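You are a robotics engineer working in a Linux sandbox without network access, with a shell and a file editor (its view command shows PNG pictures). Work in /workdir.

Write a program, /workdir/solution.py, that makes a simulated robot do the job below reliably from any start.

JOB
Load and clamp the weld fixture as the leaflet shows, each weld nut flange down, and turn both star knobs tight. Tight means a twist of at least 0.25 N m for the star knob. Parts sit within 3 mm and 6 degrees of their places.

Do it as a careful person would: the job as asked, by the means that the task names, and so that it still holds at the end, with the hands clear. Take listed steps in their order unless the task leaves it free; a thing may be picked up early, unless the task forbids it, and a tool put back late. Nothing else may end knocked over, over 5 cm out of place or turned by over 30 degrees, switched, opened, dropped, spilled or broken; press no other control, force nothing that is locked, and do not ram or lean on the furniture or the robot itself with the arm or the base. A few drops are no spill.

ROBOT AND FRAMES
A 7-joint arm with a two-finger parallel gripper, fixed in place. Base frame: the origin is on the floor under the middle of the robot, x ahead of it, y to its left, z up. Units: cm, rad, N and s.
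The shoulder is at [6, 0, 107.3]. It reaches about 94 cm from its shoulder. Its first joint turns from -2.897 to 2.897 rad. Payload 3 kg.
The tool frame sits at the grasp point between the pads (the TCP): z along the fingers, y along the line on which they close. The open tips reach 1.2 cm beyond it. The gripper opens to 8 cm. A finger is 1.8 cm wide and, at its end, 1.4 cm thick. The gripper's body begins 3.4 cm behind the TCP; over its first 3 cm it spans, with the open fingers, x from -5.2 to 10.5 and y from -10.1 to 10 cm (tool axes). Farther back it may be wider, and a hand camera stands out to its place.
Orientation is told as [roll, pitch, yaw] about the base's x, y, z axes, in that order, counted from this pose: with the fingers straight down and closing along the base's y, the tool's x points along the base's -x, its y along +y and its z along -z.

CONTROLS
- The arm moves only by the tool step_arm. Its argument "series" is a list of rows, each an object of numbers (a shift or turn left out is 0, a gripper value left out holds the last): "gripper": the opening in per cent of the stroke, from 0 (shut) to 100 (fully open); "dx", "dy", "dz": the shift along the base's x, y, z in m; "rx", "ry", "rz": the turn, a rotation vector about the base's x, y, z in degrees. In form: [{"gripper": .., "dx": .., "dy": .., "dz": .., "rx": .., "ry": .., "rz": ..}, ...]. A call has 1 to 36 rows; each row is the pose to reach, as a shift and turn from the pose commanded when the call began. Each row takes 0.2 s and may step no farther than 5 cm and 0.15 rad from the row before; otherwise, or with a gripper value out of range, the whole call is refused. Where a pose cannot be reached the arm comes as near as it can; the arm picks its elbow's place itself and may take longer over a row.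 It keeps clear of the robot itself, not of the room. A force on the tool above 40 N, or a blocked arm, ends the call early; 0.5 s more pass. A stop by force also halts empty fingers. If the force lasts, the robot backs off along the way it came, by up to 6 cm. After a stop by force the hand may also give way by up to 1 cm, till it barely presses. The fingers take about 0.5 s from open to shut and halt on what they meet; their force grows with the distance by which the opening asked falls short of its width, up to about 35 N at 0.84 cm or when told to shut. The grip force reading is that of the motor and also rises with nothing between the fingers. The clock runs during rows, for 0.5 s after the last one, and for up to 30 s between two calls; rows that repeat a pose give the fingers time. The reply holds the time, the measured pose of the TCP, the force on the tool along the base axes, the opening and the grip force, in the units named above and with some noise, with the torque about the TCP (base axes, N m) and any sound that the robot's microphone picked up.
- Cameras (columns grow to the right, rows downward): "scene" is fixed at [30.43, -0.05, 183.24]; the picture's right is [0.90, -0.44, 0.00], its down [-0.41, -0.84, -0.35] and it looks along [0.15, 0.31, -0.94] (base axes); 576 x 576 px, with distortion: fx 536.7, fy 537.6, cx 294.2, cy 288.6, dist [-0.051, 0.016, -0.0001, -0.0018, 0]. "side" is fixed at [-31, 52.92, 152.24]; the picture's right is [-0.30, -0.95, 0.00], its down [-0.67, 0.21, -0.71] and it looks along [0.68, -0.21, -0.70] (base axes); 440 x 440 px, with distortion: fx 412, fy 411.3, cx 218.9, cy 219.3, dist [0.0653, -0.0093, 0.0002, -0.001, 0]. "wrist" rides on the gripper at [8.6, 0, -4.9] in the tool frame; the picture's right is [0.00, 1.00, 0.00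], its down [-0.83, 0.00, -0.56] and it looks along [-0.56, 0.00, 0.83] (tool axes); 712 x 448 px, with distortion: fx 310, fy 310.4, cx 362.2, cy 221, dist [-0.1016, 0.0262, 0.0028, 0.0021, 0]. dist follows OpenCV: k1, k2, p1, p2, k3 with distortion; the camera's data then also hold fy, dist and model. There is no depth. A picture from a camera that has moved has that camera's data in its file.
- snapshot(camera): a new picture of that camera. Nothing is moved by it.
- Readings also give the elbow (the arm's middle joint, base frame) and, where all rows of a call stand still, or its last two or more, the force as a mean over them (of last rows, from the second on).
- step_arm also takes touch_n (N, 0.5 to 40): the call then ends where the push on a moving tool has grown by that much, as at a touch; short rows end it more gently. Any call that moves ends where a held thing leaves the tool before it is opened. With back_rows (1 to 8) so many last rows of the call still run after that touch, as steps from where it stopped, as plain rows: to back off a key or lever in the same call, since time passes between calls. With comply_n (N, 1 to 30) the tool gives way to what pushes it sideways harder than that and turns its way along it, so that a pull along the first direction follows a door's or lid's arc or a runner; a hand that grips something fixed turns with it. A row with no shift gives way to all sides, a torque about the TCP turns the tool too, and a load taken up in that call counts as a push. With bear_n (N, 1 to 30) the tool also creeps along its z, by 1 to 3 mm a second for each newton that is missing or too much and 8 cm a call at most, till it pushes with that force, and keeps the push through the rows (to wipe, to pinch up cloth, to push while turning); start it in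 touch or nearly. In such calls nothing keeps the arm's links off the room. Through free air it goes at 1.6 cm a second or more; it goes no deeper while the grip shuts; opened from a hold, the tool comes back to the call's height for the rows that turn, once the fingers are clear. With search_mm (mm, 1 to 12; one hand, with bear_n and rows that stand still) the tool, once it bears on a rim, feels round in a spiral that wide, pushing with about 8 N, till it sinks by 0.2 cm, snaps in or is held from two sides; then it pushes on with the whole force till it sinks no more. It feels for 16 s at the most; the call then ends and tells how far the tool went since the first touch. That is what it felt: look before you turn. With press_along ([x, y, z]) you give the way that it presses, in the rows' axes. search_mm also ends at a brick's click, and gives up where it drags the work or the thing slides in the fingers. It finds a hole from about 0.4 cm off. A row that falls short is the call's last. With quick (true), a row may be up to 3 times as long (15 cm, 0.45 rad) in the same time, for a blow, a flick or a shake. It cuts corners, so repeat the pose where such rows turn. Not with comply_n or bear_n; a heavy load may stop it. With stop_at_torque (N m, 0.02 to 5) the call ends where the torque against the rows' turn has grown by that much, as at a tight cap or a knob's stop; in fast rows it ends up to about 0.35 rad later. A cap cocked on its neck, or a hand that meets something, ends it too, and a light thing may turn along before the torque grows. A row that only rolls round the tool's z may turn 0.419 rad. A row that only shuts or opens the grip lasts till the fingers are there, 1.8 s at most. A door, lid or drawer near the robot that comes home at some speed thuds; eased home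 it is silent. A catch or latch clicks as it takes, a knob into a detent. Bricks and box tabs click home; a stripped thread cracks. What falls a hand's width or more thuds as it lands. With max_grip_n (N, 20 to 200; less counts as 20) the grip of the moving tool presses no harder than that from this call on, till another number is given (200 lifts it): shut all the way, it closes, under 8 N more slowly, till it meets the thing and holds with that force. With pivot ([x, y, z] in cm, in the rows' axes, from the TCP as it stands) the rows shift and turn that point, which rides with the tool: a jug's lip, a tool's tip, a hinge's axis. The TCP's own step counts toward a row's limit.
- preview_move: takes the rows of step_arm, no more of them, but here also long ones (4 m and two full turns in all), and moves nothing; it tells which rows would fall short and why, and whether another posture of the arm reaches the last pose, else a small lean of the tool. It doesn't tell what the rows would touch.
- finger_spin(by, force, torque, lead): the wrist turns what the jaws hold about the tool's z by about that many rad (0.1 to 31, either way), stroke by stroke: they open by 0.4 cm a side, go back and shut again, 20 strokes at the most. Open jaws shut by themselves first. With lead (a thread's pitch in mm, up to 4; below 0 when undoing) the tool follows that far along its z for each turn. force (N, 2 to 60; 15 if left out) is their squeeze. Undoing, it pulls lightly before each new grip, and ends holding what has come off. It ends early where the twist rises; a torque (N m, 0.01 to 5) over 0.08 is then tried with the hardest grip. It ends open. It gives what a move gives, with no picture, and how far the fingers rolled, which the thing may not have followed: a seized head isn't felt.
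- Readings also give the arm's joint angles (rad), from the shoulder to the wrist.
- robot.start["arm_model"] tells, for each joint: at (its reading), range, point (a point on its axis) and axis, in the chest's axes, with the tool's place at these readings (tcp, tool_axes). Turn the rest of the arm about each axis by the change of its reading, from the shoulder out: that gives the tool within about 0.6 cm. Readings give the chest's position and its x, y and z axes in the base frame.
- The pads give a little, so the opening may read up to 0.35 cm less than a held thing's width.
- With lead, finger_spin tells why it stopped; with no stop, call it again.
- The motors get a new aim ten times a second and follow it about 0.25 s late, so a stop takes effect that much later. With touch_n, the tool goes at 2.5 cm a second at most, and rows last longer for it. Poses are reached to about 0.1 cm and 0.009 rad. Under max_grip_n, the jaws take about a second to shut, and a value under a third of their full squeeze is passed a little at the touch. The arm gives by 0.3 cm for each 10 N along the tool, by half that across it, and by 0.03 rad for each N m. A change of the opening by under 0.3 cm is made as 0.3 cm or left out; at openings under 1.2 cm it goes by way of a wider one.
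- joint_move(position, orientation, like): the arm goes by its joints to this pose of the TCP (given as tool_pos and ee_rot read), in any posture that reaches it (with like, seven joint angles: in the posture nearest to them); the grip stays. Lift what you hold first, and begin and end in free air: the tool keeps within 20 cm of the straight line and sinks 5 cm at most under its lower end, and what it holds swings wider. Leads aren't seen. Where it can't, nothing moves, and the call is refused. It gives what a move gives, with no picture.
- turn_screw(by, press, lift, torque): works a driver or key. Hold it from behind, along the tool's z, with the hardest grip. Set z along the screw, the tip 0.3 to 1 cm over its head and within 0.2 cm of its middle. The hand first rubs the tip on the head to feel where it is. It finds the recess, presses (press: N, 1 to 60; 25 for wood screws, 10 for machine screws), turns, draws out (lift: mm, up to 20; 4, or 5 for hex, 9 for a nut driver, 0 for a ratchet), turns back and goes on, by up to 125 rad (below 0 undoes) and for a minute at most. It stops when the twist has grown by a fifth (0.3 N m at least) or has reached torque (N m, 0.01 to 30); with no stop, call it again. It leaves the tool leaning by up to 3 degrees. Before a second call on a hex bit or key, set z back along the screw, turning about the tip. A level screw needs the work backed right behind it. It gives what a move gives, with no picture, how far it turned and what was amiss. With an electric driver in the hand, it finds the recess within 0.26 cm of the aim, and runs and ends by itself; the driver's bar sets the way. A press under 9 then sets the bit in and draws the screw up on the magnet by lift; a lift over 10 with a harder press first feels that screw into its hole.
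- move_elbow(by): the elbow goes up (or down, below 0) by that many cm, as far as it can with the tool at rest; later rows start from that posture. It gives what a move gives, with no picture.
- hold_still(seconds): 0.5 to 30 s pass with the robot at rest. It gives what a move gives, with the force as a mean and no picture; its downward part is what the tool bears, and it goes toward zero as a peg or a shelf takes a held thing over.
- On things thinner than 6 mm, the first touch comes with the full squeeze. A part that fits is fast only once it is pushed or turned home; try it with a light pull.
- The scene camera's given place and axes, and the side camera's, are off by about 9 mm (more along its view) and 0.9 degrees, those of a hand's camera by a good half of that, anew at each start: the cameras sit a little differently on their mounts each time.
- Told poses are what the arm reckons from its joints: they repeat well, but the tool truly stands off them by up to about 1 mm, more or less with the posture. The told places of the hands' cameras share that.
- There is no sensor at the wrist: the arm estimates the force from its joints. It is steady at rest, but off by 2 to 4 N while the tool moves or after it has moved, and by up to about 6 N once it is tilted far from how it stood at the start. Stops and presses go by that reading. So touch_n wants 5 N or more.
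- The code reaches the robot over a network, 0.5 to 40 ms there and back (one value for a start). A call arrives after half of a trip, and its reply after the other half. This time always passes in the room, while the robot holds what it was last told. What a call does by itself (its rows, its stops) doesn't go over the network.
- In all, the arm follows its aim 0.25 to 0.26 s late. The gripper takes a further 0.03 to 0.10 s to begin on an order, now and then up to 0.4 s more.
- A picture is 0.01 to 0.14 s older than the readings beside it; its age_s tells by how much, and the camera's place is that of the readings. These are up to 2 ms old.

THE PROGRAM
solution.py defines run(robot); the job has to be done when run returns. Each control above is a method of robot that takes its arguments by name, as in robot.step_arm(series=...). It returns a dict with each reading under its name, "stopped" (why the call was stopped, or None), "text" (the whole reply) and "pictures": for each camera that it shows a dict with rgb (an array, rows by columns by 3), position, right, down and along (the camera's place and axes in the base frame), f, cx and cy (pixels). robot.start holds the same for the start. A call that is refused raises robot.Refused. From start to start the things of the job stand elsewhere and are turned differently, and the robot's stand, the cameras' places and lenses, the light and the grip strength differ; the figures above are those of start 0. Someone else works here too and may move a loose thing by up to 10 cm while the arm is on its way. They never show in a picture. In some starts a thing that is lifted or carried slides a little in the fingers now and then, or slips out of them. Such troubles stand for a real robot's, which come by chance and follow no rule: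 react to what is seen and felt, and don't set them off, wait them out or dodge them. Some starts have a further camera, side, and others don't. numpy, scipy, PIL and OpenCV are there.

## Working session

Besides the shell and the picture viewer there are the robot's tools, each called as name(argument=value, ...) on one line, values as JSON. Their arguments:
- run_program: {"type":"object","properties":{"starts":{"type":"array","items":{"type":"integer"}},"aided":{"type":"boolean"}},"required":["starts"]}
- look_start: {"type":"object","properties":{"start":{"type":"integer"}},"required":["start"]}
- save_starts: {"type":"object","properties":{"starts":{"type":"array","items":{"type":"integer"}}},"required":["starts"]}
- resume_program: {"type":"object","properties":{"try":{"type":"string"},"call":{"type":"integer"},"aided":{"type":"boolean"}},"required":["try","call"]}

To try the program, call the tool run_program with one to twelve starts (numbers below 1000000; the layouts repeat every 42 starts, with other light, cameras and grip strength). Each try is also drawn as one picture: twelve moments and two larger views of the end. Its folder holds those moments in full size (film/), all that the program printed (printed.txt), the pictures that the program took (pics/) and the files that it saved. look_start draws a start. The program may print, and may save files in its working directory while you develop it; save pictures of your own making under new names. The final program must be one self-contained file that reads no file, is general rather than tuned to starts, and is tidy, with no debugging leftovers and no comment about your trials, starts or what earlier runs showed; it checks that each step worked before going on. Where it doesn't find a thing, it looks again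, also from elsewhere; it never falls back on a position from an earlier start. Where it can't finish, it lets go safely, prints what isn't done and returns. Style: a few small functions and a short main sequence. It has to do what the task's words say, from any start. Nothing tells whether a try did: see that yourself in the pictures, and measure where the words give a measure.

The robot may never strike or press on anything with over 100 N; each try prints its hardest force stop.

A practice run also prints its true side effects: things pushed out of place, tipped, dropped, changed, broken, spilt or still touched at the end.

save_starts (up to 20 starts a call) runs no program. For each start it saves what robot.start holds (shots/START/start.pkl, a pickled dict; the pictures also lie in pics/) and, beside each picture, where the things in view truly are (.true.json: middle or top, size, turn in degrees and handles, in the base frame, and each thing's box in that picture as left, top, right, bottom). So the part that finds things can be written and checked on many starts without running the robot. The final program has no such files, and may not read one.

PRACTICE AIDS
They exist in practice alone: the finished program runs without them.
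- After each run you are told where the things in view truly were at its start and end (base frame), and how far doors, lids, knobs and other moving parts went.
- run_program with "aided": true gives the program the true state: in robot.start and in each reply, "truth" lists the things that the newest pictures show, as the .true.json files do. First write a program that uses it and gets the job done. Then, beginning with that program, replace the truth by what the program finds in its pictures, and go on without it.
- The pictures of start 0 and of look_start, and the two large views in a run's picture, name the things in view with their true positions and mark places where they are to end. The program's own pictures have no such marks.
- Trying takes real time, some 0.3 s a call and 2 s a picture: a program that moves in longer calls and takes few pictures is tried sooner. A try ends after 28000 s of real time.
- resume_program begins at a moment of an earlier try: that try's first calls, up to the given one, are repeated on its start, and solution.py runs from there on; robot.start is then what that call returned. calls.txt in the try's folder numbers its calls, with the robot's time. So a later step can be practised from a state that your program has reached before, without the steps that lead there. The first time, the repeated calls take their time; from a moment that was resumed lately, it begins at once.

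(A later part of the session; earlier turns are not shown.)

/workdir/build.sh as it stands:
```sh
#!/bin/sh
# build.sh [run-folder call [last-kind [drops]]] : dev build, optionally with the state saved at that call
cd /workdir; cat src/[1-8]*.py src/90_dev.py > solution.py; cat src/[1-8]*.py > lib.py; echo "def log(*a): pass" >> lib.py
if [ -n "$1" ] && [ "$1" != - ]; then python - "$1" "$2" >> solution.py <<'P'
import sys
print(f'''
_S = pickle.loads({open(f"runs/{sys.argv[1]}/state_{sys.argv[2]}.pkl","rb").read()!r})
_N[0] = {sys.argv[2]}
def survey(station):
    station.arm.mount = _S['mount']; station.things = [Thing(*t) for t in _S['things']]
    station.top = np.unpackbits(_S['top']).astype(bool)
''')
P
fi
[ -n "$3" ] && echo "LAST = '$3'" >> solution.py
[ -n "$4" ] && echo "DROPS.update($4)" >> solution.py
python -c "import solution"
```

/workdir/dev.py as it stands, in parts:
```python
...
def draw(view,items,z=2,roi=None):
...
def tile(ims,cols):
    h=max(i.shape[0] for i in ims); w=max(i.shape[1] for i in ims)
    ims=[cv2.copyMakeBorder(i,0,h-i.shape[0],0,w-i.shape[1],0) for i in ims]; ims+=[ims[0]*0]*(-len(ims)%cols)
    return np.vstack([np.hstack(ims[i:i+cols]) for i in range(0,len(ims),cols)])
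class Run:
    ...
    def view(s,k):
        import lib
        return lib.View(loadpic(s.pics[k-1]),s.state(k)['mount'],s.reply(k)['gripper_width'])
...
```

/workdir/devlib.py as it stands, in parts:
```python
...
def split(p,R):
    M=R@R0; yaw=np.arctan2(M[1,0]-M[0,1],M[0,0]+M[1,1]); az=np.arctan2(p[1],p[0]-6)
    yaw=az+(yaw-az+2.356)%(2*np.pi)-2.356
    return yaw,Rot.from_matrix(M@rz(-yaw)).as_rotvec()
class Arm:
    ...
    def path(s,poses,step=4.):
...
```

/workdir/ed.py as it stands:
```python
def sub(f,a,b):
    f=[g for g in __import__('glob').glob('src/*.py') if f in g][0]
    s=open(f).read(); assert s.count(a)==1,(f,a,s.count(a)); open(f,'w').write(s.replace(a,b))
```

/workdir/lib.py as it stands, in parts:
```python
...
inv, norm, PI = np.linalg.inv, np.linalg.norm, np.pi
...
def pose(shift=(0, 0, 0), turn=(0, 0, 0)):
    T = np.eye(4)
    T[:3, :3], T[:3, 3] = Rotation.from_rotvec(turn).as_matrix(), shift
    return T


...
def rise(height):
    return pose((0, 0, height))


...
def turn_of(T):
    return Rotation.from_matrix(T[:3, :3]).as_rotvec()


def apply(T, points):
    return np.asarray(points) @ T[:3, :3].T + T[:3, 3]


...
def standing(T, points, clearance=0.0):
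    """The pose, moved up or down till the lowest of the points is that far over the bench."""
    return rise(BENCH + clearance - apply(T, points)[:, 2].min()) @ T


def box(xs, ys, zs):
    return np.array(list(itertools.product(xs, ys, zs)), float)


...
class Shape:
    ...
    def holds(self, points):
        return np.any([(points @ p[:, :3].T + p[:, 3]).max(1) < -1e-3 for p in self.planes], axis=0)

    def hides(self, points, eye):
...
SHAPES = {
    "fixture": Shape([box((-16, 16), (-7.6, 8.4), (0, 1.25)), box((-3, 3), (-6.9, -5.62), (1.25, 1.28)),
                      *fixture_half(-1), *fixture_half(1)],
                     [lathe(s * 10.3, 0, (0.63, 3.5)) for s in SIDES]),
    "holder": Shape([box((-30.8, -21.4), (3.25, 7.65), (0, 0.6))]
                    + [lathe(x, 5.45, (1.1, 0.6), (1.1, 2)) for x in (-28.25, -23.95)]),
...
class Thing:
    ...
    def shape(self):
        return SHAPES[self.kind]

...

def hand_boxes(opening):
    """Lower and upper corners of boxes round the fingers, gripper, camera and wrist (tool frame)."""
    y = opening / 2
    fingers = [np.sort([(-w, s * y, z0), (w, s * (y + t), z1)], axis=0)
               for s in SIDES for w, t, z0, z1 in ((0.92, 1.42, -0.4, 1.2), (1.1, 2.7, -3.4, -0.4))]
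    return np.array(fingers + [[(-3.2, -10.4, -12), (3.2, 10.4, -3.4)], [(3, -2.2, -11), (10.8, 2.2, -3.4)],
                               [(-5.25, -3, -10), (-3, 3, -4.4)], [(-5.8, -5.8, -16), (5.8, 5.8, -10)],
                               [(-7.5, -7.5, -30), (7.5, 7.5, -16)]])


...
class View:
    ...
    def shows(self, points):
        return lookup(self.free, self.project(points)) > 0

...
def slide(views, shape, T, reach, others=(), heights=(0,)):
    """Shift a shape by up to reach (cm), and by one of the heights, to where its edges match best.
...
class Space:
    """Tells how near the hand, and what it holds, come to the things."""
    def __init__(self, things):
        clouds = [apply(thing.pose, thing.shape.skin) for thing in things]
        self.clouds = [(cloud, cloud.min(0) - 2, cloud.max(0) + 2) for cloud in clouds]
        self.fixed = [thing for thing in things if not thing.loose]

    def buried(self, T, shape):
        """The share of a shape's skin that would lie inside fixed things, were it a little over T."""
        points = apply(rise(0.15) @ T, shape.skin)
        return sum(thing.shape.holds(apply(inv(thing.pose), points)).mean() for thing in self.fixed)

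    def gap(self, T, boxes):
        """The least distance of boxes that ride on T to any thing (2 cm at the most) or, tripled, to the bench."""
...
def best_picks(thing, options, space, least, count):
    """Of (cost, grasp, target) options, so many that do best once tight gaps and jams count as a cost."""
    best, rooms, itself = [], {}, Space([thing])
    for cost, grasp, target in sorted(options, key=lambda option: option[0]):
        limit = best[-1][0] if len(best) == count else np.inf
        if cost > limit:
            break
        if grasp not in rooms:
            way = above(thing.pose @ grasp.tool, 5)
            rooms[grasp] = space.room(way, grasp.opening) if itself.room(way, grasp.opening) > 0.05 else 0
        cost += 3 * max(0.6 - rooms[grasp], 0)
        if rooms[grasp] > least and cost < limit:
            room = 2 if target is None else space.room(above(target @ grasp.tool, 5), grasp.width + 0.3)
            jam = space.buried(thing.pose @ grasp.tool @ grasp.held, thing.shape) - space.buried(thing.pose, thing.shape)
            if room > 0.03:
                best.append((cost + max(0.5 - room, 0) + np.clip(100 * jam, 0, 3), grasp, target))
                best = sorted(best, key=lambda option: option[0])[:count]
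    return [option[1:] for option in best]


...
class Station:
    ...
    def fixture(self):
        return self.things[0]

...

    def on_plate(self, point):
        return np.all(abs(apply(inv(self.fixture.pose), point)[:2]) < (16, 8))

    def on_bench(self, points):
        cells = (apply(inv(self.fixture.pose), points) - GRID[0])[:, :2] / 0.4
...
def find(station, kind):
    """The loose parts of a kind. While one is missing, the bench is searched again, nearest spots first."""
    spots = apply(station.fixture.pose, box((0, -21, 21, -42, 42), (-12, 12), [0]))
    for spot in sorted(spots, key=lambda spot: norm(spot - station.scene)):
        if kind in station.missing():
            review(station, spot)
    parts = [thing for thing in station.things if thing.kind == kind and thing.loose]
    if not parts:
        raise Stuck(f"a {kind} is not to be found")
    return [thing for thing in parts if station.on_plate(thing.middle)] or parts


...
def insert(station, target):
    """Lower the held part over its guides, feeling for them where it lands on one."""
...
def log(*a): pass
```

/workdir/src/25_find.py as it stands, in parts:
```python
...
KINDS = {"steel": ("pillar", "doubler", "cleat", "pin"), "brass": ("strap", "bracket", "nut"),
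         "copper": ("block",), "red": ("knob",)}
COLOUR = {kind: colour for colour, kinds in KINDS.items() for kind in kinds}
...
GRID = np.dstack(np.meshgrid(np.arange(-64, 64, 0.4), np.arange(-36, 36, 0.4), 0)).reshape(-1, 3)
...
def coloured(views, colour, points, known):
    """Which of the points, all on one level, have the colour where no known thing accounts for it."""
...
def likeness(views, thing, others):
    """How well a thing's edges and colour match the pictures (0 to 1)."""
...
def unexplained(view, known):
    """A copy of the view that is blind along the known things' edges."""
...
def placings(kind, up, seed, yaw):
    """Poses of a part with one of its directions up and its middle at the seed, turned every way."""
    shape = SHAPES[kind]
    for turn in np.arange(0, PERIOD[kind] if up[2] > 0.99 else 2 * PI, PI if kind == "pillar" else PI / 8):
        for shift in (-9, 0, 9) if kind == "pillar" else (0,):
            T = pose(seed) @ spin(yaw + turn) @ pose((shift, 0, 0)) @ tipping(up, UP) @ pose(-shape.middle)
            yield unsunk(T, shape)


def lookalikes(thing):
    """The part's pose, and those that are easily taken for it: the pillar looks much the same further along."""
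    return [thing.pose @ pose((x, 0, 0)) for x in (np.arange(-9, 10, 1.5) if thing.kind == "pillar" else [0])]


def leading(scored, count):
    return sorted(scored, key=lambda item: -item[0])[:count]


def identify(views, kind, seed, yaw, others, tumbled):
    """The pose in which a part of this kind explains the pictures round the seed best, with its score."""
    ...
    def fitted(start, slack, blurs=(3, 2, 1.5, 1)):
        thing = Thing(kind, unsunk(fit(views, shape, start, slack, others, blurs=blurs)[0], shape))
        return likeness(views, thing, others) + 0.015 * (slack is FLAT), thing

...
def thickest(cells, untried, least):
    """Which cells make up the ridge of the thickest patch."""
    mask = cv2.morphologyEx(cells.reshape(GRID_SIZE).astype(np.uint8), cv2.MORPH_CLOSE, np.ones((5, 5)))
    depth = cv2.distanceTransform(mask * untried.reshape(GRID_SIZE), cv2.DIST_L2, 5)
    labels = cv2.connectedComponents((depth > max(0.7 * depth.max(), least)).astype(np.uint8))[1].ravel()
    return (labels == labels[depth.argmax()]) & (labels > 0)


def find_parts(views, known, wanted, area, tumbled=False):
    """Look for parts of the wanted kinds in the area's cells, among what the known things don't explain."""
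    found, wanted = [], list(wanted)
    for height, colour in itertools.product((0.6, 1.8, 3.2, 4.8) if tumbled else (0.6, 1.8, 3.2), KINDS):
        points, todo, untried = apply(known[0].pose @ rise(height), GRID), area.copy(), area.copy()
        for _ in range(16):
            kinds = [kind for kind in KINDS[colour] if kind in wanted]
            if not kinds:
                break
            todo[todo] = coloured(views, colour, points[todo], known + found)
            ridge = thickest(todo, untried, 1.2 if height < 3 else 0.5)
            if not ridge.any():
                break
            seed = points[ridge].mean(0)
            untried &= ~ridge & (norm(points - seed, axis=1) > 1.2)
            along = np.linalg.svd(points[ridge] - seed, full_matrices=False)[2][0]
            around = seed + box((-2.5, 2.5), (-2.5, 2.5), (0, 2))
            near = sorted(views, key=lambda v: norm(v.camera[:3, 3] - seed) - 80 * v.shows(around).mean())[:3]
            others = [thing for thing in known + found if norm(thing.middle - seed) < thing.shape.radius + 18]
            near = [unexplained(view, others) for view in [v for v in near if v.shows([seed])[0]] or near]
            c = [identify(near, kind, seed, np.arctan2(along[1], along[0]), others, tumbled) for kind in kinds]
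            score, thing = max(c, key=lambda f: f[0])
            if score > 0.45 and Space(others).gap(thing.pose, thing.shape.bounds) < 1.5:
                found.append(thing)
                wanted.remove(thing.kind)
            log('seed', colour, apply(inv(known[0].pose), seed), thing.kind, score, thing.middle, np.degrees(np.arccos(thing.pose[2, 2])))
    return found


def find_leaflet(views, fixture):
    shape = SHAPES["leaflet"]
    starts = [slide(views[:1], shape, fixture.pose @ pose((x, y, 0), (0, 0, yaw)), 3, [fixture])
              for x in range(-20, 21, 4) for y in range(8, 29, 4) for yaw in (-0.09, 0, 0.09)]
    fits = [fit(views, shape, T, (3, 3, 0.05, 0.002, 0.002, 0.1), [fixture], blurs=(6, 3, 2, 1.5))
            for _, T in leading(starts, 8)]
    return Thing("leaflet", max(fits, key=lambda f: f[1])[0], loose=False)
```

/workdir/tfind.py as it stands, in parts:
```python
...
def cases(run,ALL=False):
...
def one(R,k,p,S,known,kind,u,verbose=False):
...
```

View /workdir/v/a.png

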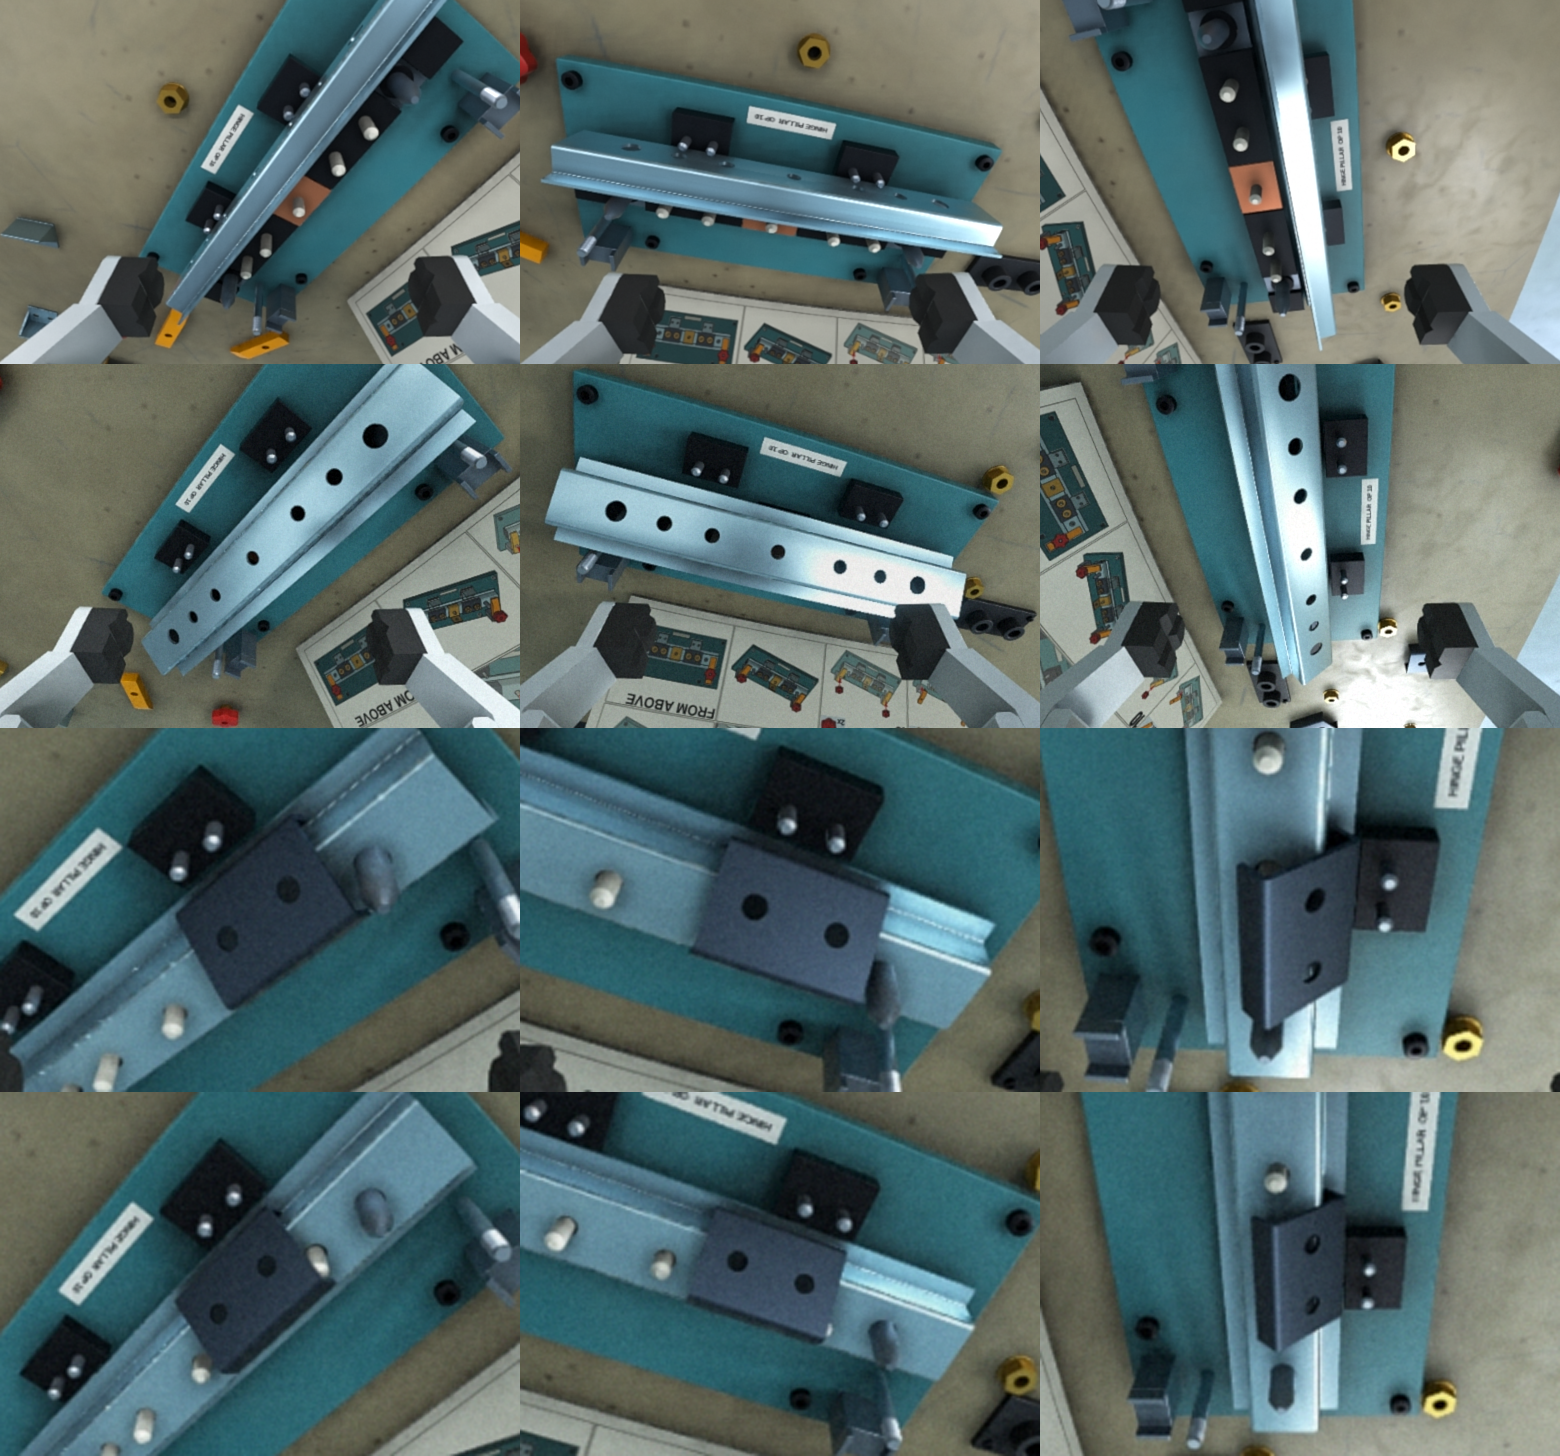

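```bash
cd /workdir && rm -rf old/src_d && cp -r src old/src_d && python - <<'E'
from ed import sub
s=open('src/25_find.py').read()
a=s.index('def find_parts'); b=s.index('def find_leaflet')
s=s[:a]+'''def seeds(views, things, colour, height, area):
    """Points on a level, each with a yaw, where a part of the colour may lie. On the rail, steel doesn't stand out."""
    F = things[0].pose
    points, todo, untried = apply(F @ rise(height), GRID), area.copy(), area.copy()
    for _ in range(16):
        todo[todo] = coloured(views, colour, points[todo], things)
        ridge = thickest(todo, untried, 1.2 if height < 3 else 0.5)
        if not ridge.any():
            break
        seed = points[ridge].mean(0)
        untried &= ~ridge & (norm(points - seed, axis=1) > 1.2)
        x, y, _ = np.linalg.svd(points[ridge] - seed, full_matrices=False)[2][0]
        yield seed, np.arctan2(y, x)
    if colour == "steel" and height > 4:
        for seed in apply(F, box((0, -6, 6, -3, 3, -9, 9, -12, 12), [0], [height])):
            if all(view.shows([seed])[0] for view in views):
                yield seed, turn_of(F)[2]


def explain(views, things, kinds, seed, yaw, tumbled):
    """The part, of one of the kinds, that matches the nearest views of the seed best, with its score."""
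    around = seed + box((-2.5, 2.5), (-2.5, 2.5), (0, 2))
    near = sorted(views, key=lambda v: norm(v.camera[:3, 3] - seed) - 80 * v.shows(around).mean())[:3]
    others = [thing for thing in things if norm(thing.middle - seed) < thing.shape.radius + 18]
    near = [unexplained(view, others) for view in [v for v in near if v.shows([seed])[0]] or near]
    score, thing = leading([identify(near, kind, seed, yaw, others, tumbled) for kind in kinds], 1)[0]
    log('seed', COLOUR[thing.kind], apply(inv(things[0].pose), seed), thing.kind, score, thing.middle, np.degrees(np.arccos(thing.pose[2, 2])))
    return score * (Space(others).gap(thing.pose, thing.shape.bounds) < 1.5), thing


def find_parts(views, known, wanted, area, tumbled=False):
    """Look for parts of the wanted kinds in the area's cells, among what the known things don't explain."""
    things, wanted, doubtful = list(known), list(wanted), []

    def accept(thing):
        things.append(thing)
        wanted.remove(thing.kind)

    for height, colour in itertools.product((0.6, 1.8, 3.2, 4.8) if tumbled else (0.6, 1.8, 3.2), KINDS):
        spots = seeds(views, things, colour, height, area)
        while (kinds := [kind for kind in KINDS[colour] if kind in wanted]) and (spot := next(spots, None)):
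            score, thing = explain(views, things, kinds, *spot, tumbled)
            if score > (0.7 if tumbled else 0.45):
                accept(thing)
            elif score > 0.45:
                doubtful.append((score, thing))
    for _, thing in leading(doubtful, len(doubtful)):
        if thing.kind in wanted and Space(things[len(known):]).gap(thing.pose, thing.shape.bounds) > 0:
            accept(thing)
    return things[len(known):]


'''+s[b:]
open('src/25_find.py','w').write(s)
sub('25','''    shape = SHAPES[kind]

    def matches(up, seed, heights):
        for T in placings(kind, up, seed, yaw):
            floor = (standing(T, shape.corners) - T)[2, 3]
            yield slide(views, shape, T, 1.2 + shape.radius / 4, others, np.unique(np.maximum(heights, floor)))
''','''    shape = SHAPES[kind]

    def credit(T):
        """Less than 1 for a pose that is deeper in the fixture than the part's holes and shank explain."""
        return np.clip(1 - 4 * (buried(shape, T, others) - (0.45 if kind == "pin" else 0.1)), 0.1, 1)

    def matches(up, seed, heights):
        for T in placings(kind, up, seed, yaw):
            floor = (standing(T, shape.corners) - T)[2, 3]
            match, T = slide(views, shape, T, 1.2 + shape.radius / 4, others, np.unique(np.maximum(heights, floor)))
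            yield match * np.sqrt(credit(T)), T
''')
sub('25','return likeness(views, thing, others) + 0.015','return likeness(views, thing, others) * credit(thing.pose) + 0.015')
sub('35','''        self.fixed = [thing for thing in things if not thing.loose]

    def buried(self, T, shape):
        """The share of a shape's skin that would lie inside fixed things, were it a little over T."""
        points = apply(rise(0.15) @ T, shape.skin)
        return sum(thing.shape.holds(apply(inv(thing.pose), points)).mean() for thing in self.fixed)
''','''        self.things = things
''')
sub('35','''            jam = space.buried(thing.pose @ grasp.tool @ grasp.held, thing.shape) - space.buried(thing.pose, thing.shape)
''','''            jam = np.ptp([buried(thing.shape, thing.pose @ T, space.things) for T in (np.eye(4), grasp.tool @ grasp.held)])
'''.replace('np.ptp([buried(thing.shape, thing.pose @ T, space.things) for T in (np.eye(4), grasp.tool @ grasp.held)])','buried(thing.shape, thing.pose @ grasp.tool @ grasp.held, space.things) - sunk'))
sub('35','''    best, rooms, itself = [], {}, Space([thing])
''','''    best, rooms, itself, sunk = [], {}, Space([thing]), buried(thing.shape, thing.pose, space.things)
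''')
sub('10','''def hand_boxes(opening):''','''def buried(shape, T, things):
    """The share of a shape's skin that would lie inside the fixed things, were it a little over T."""
    points = apply(rise(0.15) @ T, shape.skin)
    return sum(thing.shape.holds(apply(inv(thing.pose), points)).mean() for thing in things if not thing.loose)


def hand_boxes(opening):''')
sub('10','''        return np.any([(points @ p[:, :3].T + p[:, 3]).max(1) < -1e-3 for p in self.planes], axis=0)
''','''        inside, low, high = np.zeros(len(points), bool), points.min(0), points.max(0)
        for corners, p in zip(self.solids, self.planes):
            if np.all(corners.min(0) < high) and np.all(corners.max(0) > low):
                inside |= (points @ p[:, :3].T + p[:, 3]).max(1) < -1e-3
        return inside
''')
E
./build.sh && export OMP_NUM_THREADS=1 OPENBLAS_NUM_THREADS=1 && (python tfind.py 031 > /tmp/new1.txt 2>&1 & python tfind.py 020 023 > /tmp/new2.txt 2>&1; wait); wc -l /tmp/new?.txt; grep -h -E 'WRONG|MISSED|Error' /tmp/new?.txt | cut -c1-170
```

```text
Still running in the background as job /tmp/bash_jobs.1000/2d000f6e24d2 (pid 8885).
```

```bash
cd /workdir && wc -l /tmp/new?.txt; grep -h -E 'WRONG|MISSED|Error' /tmp/new?.txt | cut -c1-170; cat /tmp/new1.txt | awk '{print $NF}' | tr '\n' ' '; echo;  cat /tmp/base1.txt | awk '{print $NF}' | tr '\n' ' '
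```

```text
  12 /tmp/new1.txt
  38 /tmp/new2.txt
  50 total
031_start42 29 pin [-23.7, -4.3, 0.9] MISSED t100 [0.59, 0.61, 0.61, 0.03, 0.03, 0.04, 0.63, 0.02, 0.03, 0.02, 0.03, 0.02, 0.03, 0.02, 0.04, 0.14, 0.02] 49s
031_start42 80 doubler [-32.4, -8.7, 2.1] MISSED t90 [0.68, 0.69, 0.68, 0.69, 0.68, 0.68, 0.68, 0.68, 0.68, 0.69, 0.68, 0.68, 0.69, 0.69, 0.68, 0.05, 0.68, 0.3, 0.68, 0.6
020_start15 14 pin [-5.6, -13.1, 0.9] MISSED t100 [0.55, 0.65, 0.64, 0.05, 0.54, 0.64, 0.04, 0.02, 0.02, 0.03, 0.04, 0.04, 0.05, 0.06, 0.2, 0.04, 0.01, 0.01, 0.03, 0.03, 
020_start15 21 pin [-21.8, -11.5, 0.9] MISSED t100 [0.67, 0.67, 0.66, 0.67, 0.66, 0.67, 0.02, 0.03, 0.65, 0.02, 0.02] 52s
020_start15 94 nut [-28.4, -8.6, 1.0] MISSED t106 [0.69, 0.69, 0.69] 17s
020_start15 147 knob [27.0, -12.5, 1.7] MISSED t90 [0.67, 0.68, 0.68, 0.68, 0.67, 0.66, 0.68, 0.69] 54s
020_start16 14 pin [-7.2, 11.4, 0.9] MISSED t100 [0.61, 0.62, 0.62, 0.62, 0.06, 0.07, 0.19, 0.61, 0.31, 0.08, 0.07, 0.33, 0.05, 0.01, 0.04, 0.03, 0.02] 62s
023_start18 14 pin [-22.7, -1.9, 0.9] MISSED t100 [0.57, 0.59, 0.58, 0.03, 0.59, 0.59, 0.02, 0.03, 0.32, 0.03, 0.02, 0.02, 0.02] 54s
023_start18 21 pin [-45.7, -10.2, 0.9] MISSED t100 [0.59, 0.58, 0.58, 0.02, 0.03, 0.04, 0.03, 0.02, 0.03] 18s
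023_start18 25 pin [-46.8, -9.7, 0.9] MISSED t100 [0.59, 0.59, 0.59, 0.58, 0.59, 0.59, 0.05, 0.02, 0.05, 0.02, 0.19] 25s
023_start18 60 doubler [-11.8, -11.0, 0.7] e16.91 t118/180 WRONG [0.6, 0.6, 0.6, 0.6, 0.6, 0.6, 0.6, 0.6, 0.6, 0.03, 0.6, 0.6, 0.03, 0.02, 0.02, 0.44, 0.03, 0.45, 0.36, 0
023_start19 21 pin [-42.5, -7.2, 0.9] MISSED t100 [0.14, 0.52, 0.14, 0.54, 0.15, 0.11, 0.14, 0.15, 0.14, 0.52, 0.04, 0.02, 0.14, 0.14, 0.04, 0.03, 0.13, 0.02, 0.04, 0.03,
47s 49s 9s 388s 309s 13s 288s 7s 17s 21s 21s 21s 
10s 6s 8s 115s 12s 12s 11s 6s 5s 19s 19s 18s 6s 22s 22s 22s 0s 0s 21s 10s 6s 24s 23s 21s 14s 57s 4s 9s 43s 13s 6s 
```

```bash
cd /workdir && kill -- -$(cat /tmp/bash_jobs.1000/2d000f6e24d2/pid); python - <<'E'
from ed import sub
sub('25','''            if score > (0.7 if tumbled else 0.45):
                accept(thing)
            elif score > 0.45:
                doubtful.append((score, thing))
''','''            if 0.45 < score < 0.7 and tumbled and on_plate(things[0], thing.middle):
                doubtful.append((score, thing))
                break
            if score > 0.45:
                accept(thing)
''')
sub('25','Space(things[len(known):]).gap(thing.pose, thing.shape.bounds) > 0:','all(norm(thing.middle - other.middle) > 3 for other in things[len(known):]):')
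sub('40','''    def on_plate(self, point):
        return np.all(abs(apply(inv(self.fixture.pose), point)[:2]) < (16, 8))

''','')
sub('40','station.on_plate(thing.middle)','on_plate(station.fixture, thing.middle)')
sub('10','''def buried(shape''','''def on_plate(fixture, point):
    return np.all(abs(apply(inv(fixture.pose), point)[:2]) < (16, 8))


def buried(shape''')
E
./build.sh && export OMP_NUM_THREADS=1 OPENBLAS_NUM_THREADS=1 && (timeout 570 python tfind.py 031_start43:37,68,107,120,140,147 > /tmp/new1.txt 2>&1 & timeout 570 python tfind.py 023_start18:53,60 023_start19:14 031_start42:54 031_start45:64,73 031_start46:57,61 > /tmp/new2.txt 2>&1; wait); cat /tmp/new?.txt | cut -c1-220
```

```text
031_start43 37 pillar [0.3, -0.8, 5.4] e0.06 t40/38 [0.04, 0.61, 0.68, 0.02, 0.68] 64s
031_start43 68 doubler [-6.4, -1.0, 4.4] e24.98 t125/43 WRONG [0.04, 0.46] 15s
031_start43 107 doubler [-5.1, -1.0, 4.4] MISSED t43 [0.04, 0.4, 0.03, 0.03, 0.04, 0.31, 0.02] 60s
031_start43 120 doubler [-3.9, -1.3, 4.6] MISSED t54 [0.04, 0.41, 0.01, 0.41, 0.02, 0.02, 0.02] 60s
031_start43 140 doubler [-4.4, -1.0, 4.4] MISSED t44 [0.02, 0.02, 0.03, 0.01, 0.01, 0.37, 0.02, 0.02, 0.03, 0.02] 83s
031_start43 147 doubler [-6.9, -1.6, 4.6] MISSED t58 [0.02, 0.04, 0.43, 0.01, 0.03, 0.03, 0.02, 0.03, 0.02] 76s
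023_start18 53 pillar [0.7, -9.5, 2.1] e2.92 t13/13 WRONG [0.21, 0.56] 26s
023_start18 60 doubler [-11.8, -11.0, 0.7] e0.10 t179/180 [0.6] 13s
023_start19 14 pin [-10.3, 4.9, 2.5] e0.17 t83/85 [0.56, 0.59, 0.59] 16s
031_start42 54 pillar [-0.6, -2.9, 4.6] e24.01 t130/100 WRONG [0.03, 0.31, 0.31, 0.03, 0.09, 0.03, 0.02, 0.03, 0.12, 0.03, 0.02, 0.5] 122s
031_start45 64 doubler [-5.4, 6.7, 2.0] e0.08 t179/180 [0.56, 0.56, 0.04, 0.04, 0.01, 0.01, 0.04, 0.02, 0.02, 0.05] 95s
031_start45 73 doubler [-5.4, 6.7, 2.0] e0.14 t179/180 [0.45, 0.45, 0.33, 0.04, 0.04, 0.03, 0.03, 0.04, 0.04, 0.04, 0.03, 0.03, 0.02, 0.03, 0.02, 0.03, 0.03] 160s
031_start46 57 pillar [-0.1, 0.0, 3.2] e0.38 t2/0 WRONG [0.03, 0.04, 0.08, 0.58, 0.03, 0.69] 74s
031_start46 61 pillar [-0.1, 0.0, 3.2] e27.90 t125/0 WRONG [0.08, 0.04, 0.49, 0.04, 0.51] 51s
```

```bash
cd /workdir && cat > /tmp/dbg.py <<'E'
import sys; sys.path.insert(0,'/workdir')
from tfind import *
ims=[]
for a in sys.argv[2:]:
    run,k=a.split(':'); k=int(k)
    c=[c for c in cases(run,True) if c[1]==k][0]
    views,f,L=one(*c); F=c[4][0].pose
    for l in L: print('   ',l[2].round(1),round(l[4],2),apply(inv(F),l[5]).round(1),round(l[6]))
    for v in views: ims.append(draw(v,[(t.shape,t.pose) for t in f],1))
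cv2.imwrite(sys.argv[1],tile(ims,3))
E
export OMP_NUM_THREADS=1 OPENBLAS_NUM_THREADS=1; python /tmp/dbg.py v/a.png 031_start43:68 031_start43:107 > /tmp/o1 & python /tmp/dbg.py v/b.png 031_start46:61 023_start18:53 > /tmp/o2; wait; cat /tmp/o1 /tmp/o2; python -c "
import cv2,numpy as np; cv2.imwrite('v/a.png',cv2.resize(np.vstack([cv2.imread('v/a.png'),cv2.imread('v/b.png')]),None,fx=.8,fy=.8,interpolation=cv2.INTER_AREA))"
```

```text
031_start43 68 doubler [-6.4, -1.0, 4.4] MISSED t43 [0.04, 0.41, 0.03, 0.4, 0.01, 0.04, 0.03, 0.03, 0.02] 75s
    [-4.6  2.8  3.2] 0.04 [-5.7  1.5  0.7] 0
    [ -4.  -23.    4.8] 0.41 [ -2.6 -25.7   2. ] 126
    [0.  0.  4.8] 0.03 [2.1 0.3 0.7] 0
    [-6.   0.   4.8] 0.4 [-6.3 -1.1  4.4] 42
    [6.  0.  4.8] 0.02 [6.  0.  0.7] 0
    [-3.   0.   4.8] 0.04 [-5.2  1.5  0.7] 0
    [3.  0.  4.8] 0.03 [2.5 0.3 0.7] 0
    [-9.   0.   4.8] 0.03 [-10.7   0.4   0.7] 0
    [-12.    0.    4.8] 0.02 [-10.8   1.4   0.7] 0
031_start43 107 doubler [-5.1, -1.0, 4.4] MISSED t43 [0.04, 0.4, 0.03, 0.03, 0.04, 0.32, 0.02] 58s
    [0.  0.  4.8] 0.04 [1.1 0.2 0.7] 0
    [-6.   0.   4.8] 0.4 [-5.  -1.1  4.3] 40
    [6.  0.  4.8] 0.03 [6.1 0.2 0.7] 0
    [-3.   0.   4.8] 0.03 [-1.8  0.1  0.7] 0
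    [3.  0.  4.8] 0.04 [2.2 0.2 0.7] 0
    [-9.   0.   4.8] 0.32 [-11.2   0.    3.6] 3
    [-12.    0.    4.8] 0.02 [-12.2   1.4   0.7] 0
031_start46 61 pillar [-0.1, 0.0, 3.2] e27.89 t125/0 WRONG [0.08, 0.04, 0.48, 0.04, 0.51] 51s
    [-10.8  -2.8   3.2] 0.08 [-0.1 -1.   1.2] 1
    [ 2.6 -2.9  3.2] 0.04 [7.  0.6 1. ] 0
    [ 9.1 -3.1  3.2] 0.48 [ 6.9 -0.   3.3] 1
    [-0.5 -2.4  4.8] 0.04 [0.6 0.7 0.9] 0
    [ -0.7 -23.    4.8] 0.51 [ 10.6 -25.8   2.2] 125
023_start18 53 pillar [0.7, -9.5, 2.1] e4.32 t13/13 WRONG [0.21, 0.53] 26s
    [ -6.3 -10.5   0.6] 0.21 [-11.5 -10.4   1. ] 0
    [10.2 -9.7  0.6] 0.53 [ 5.  -9.1  2.3] 13
```

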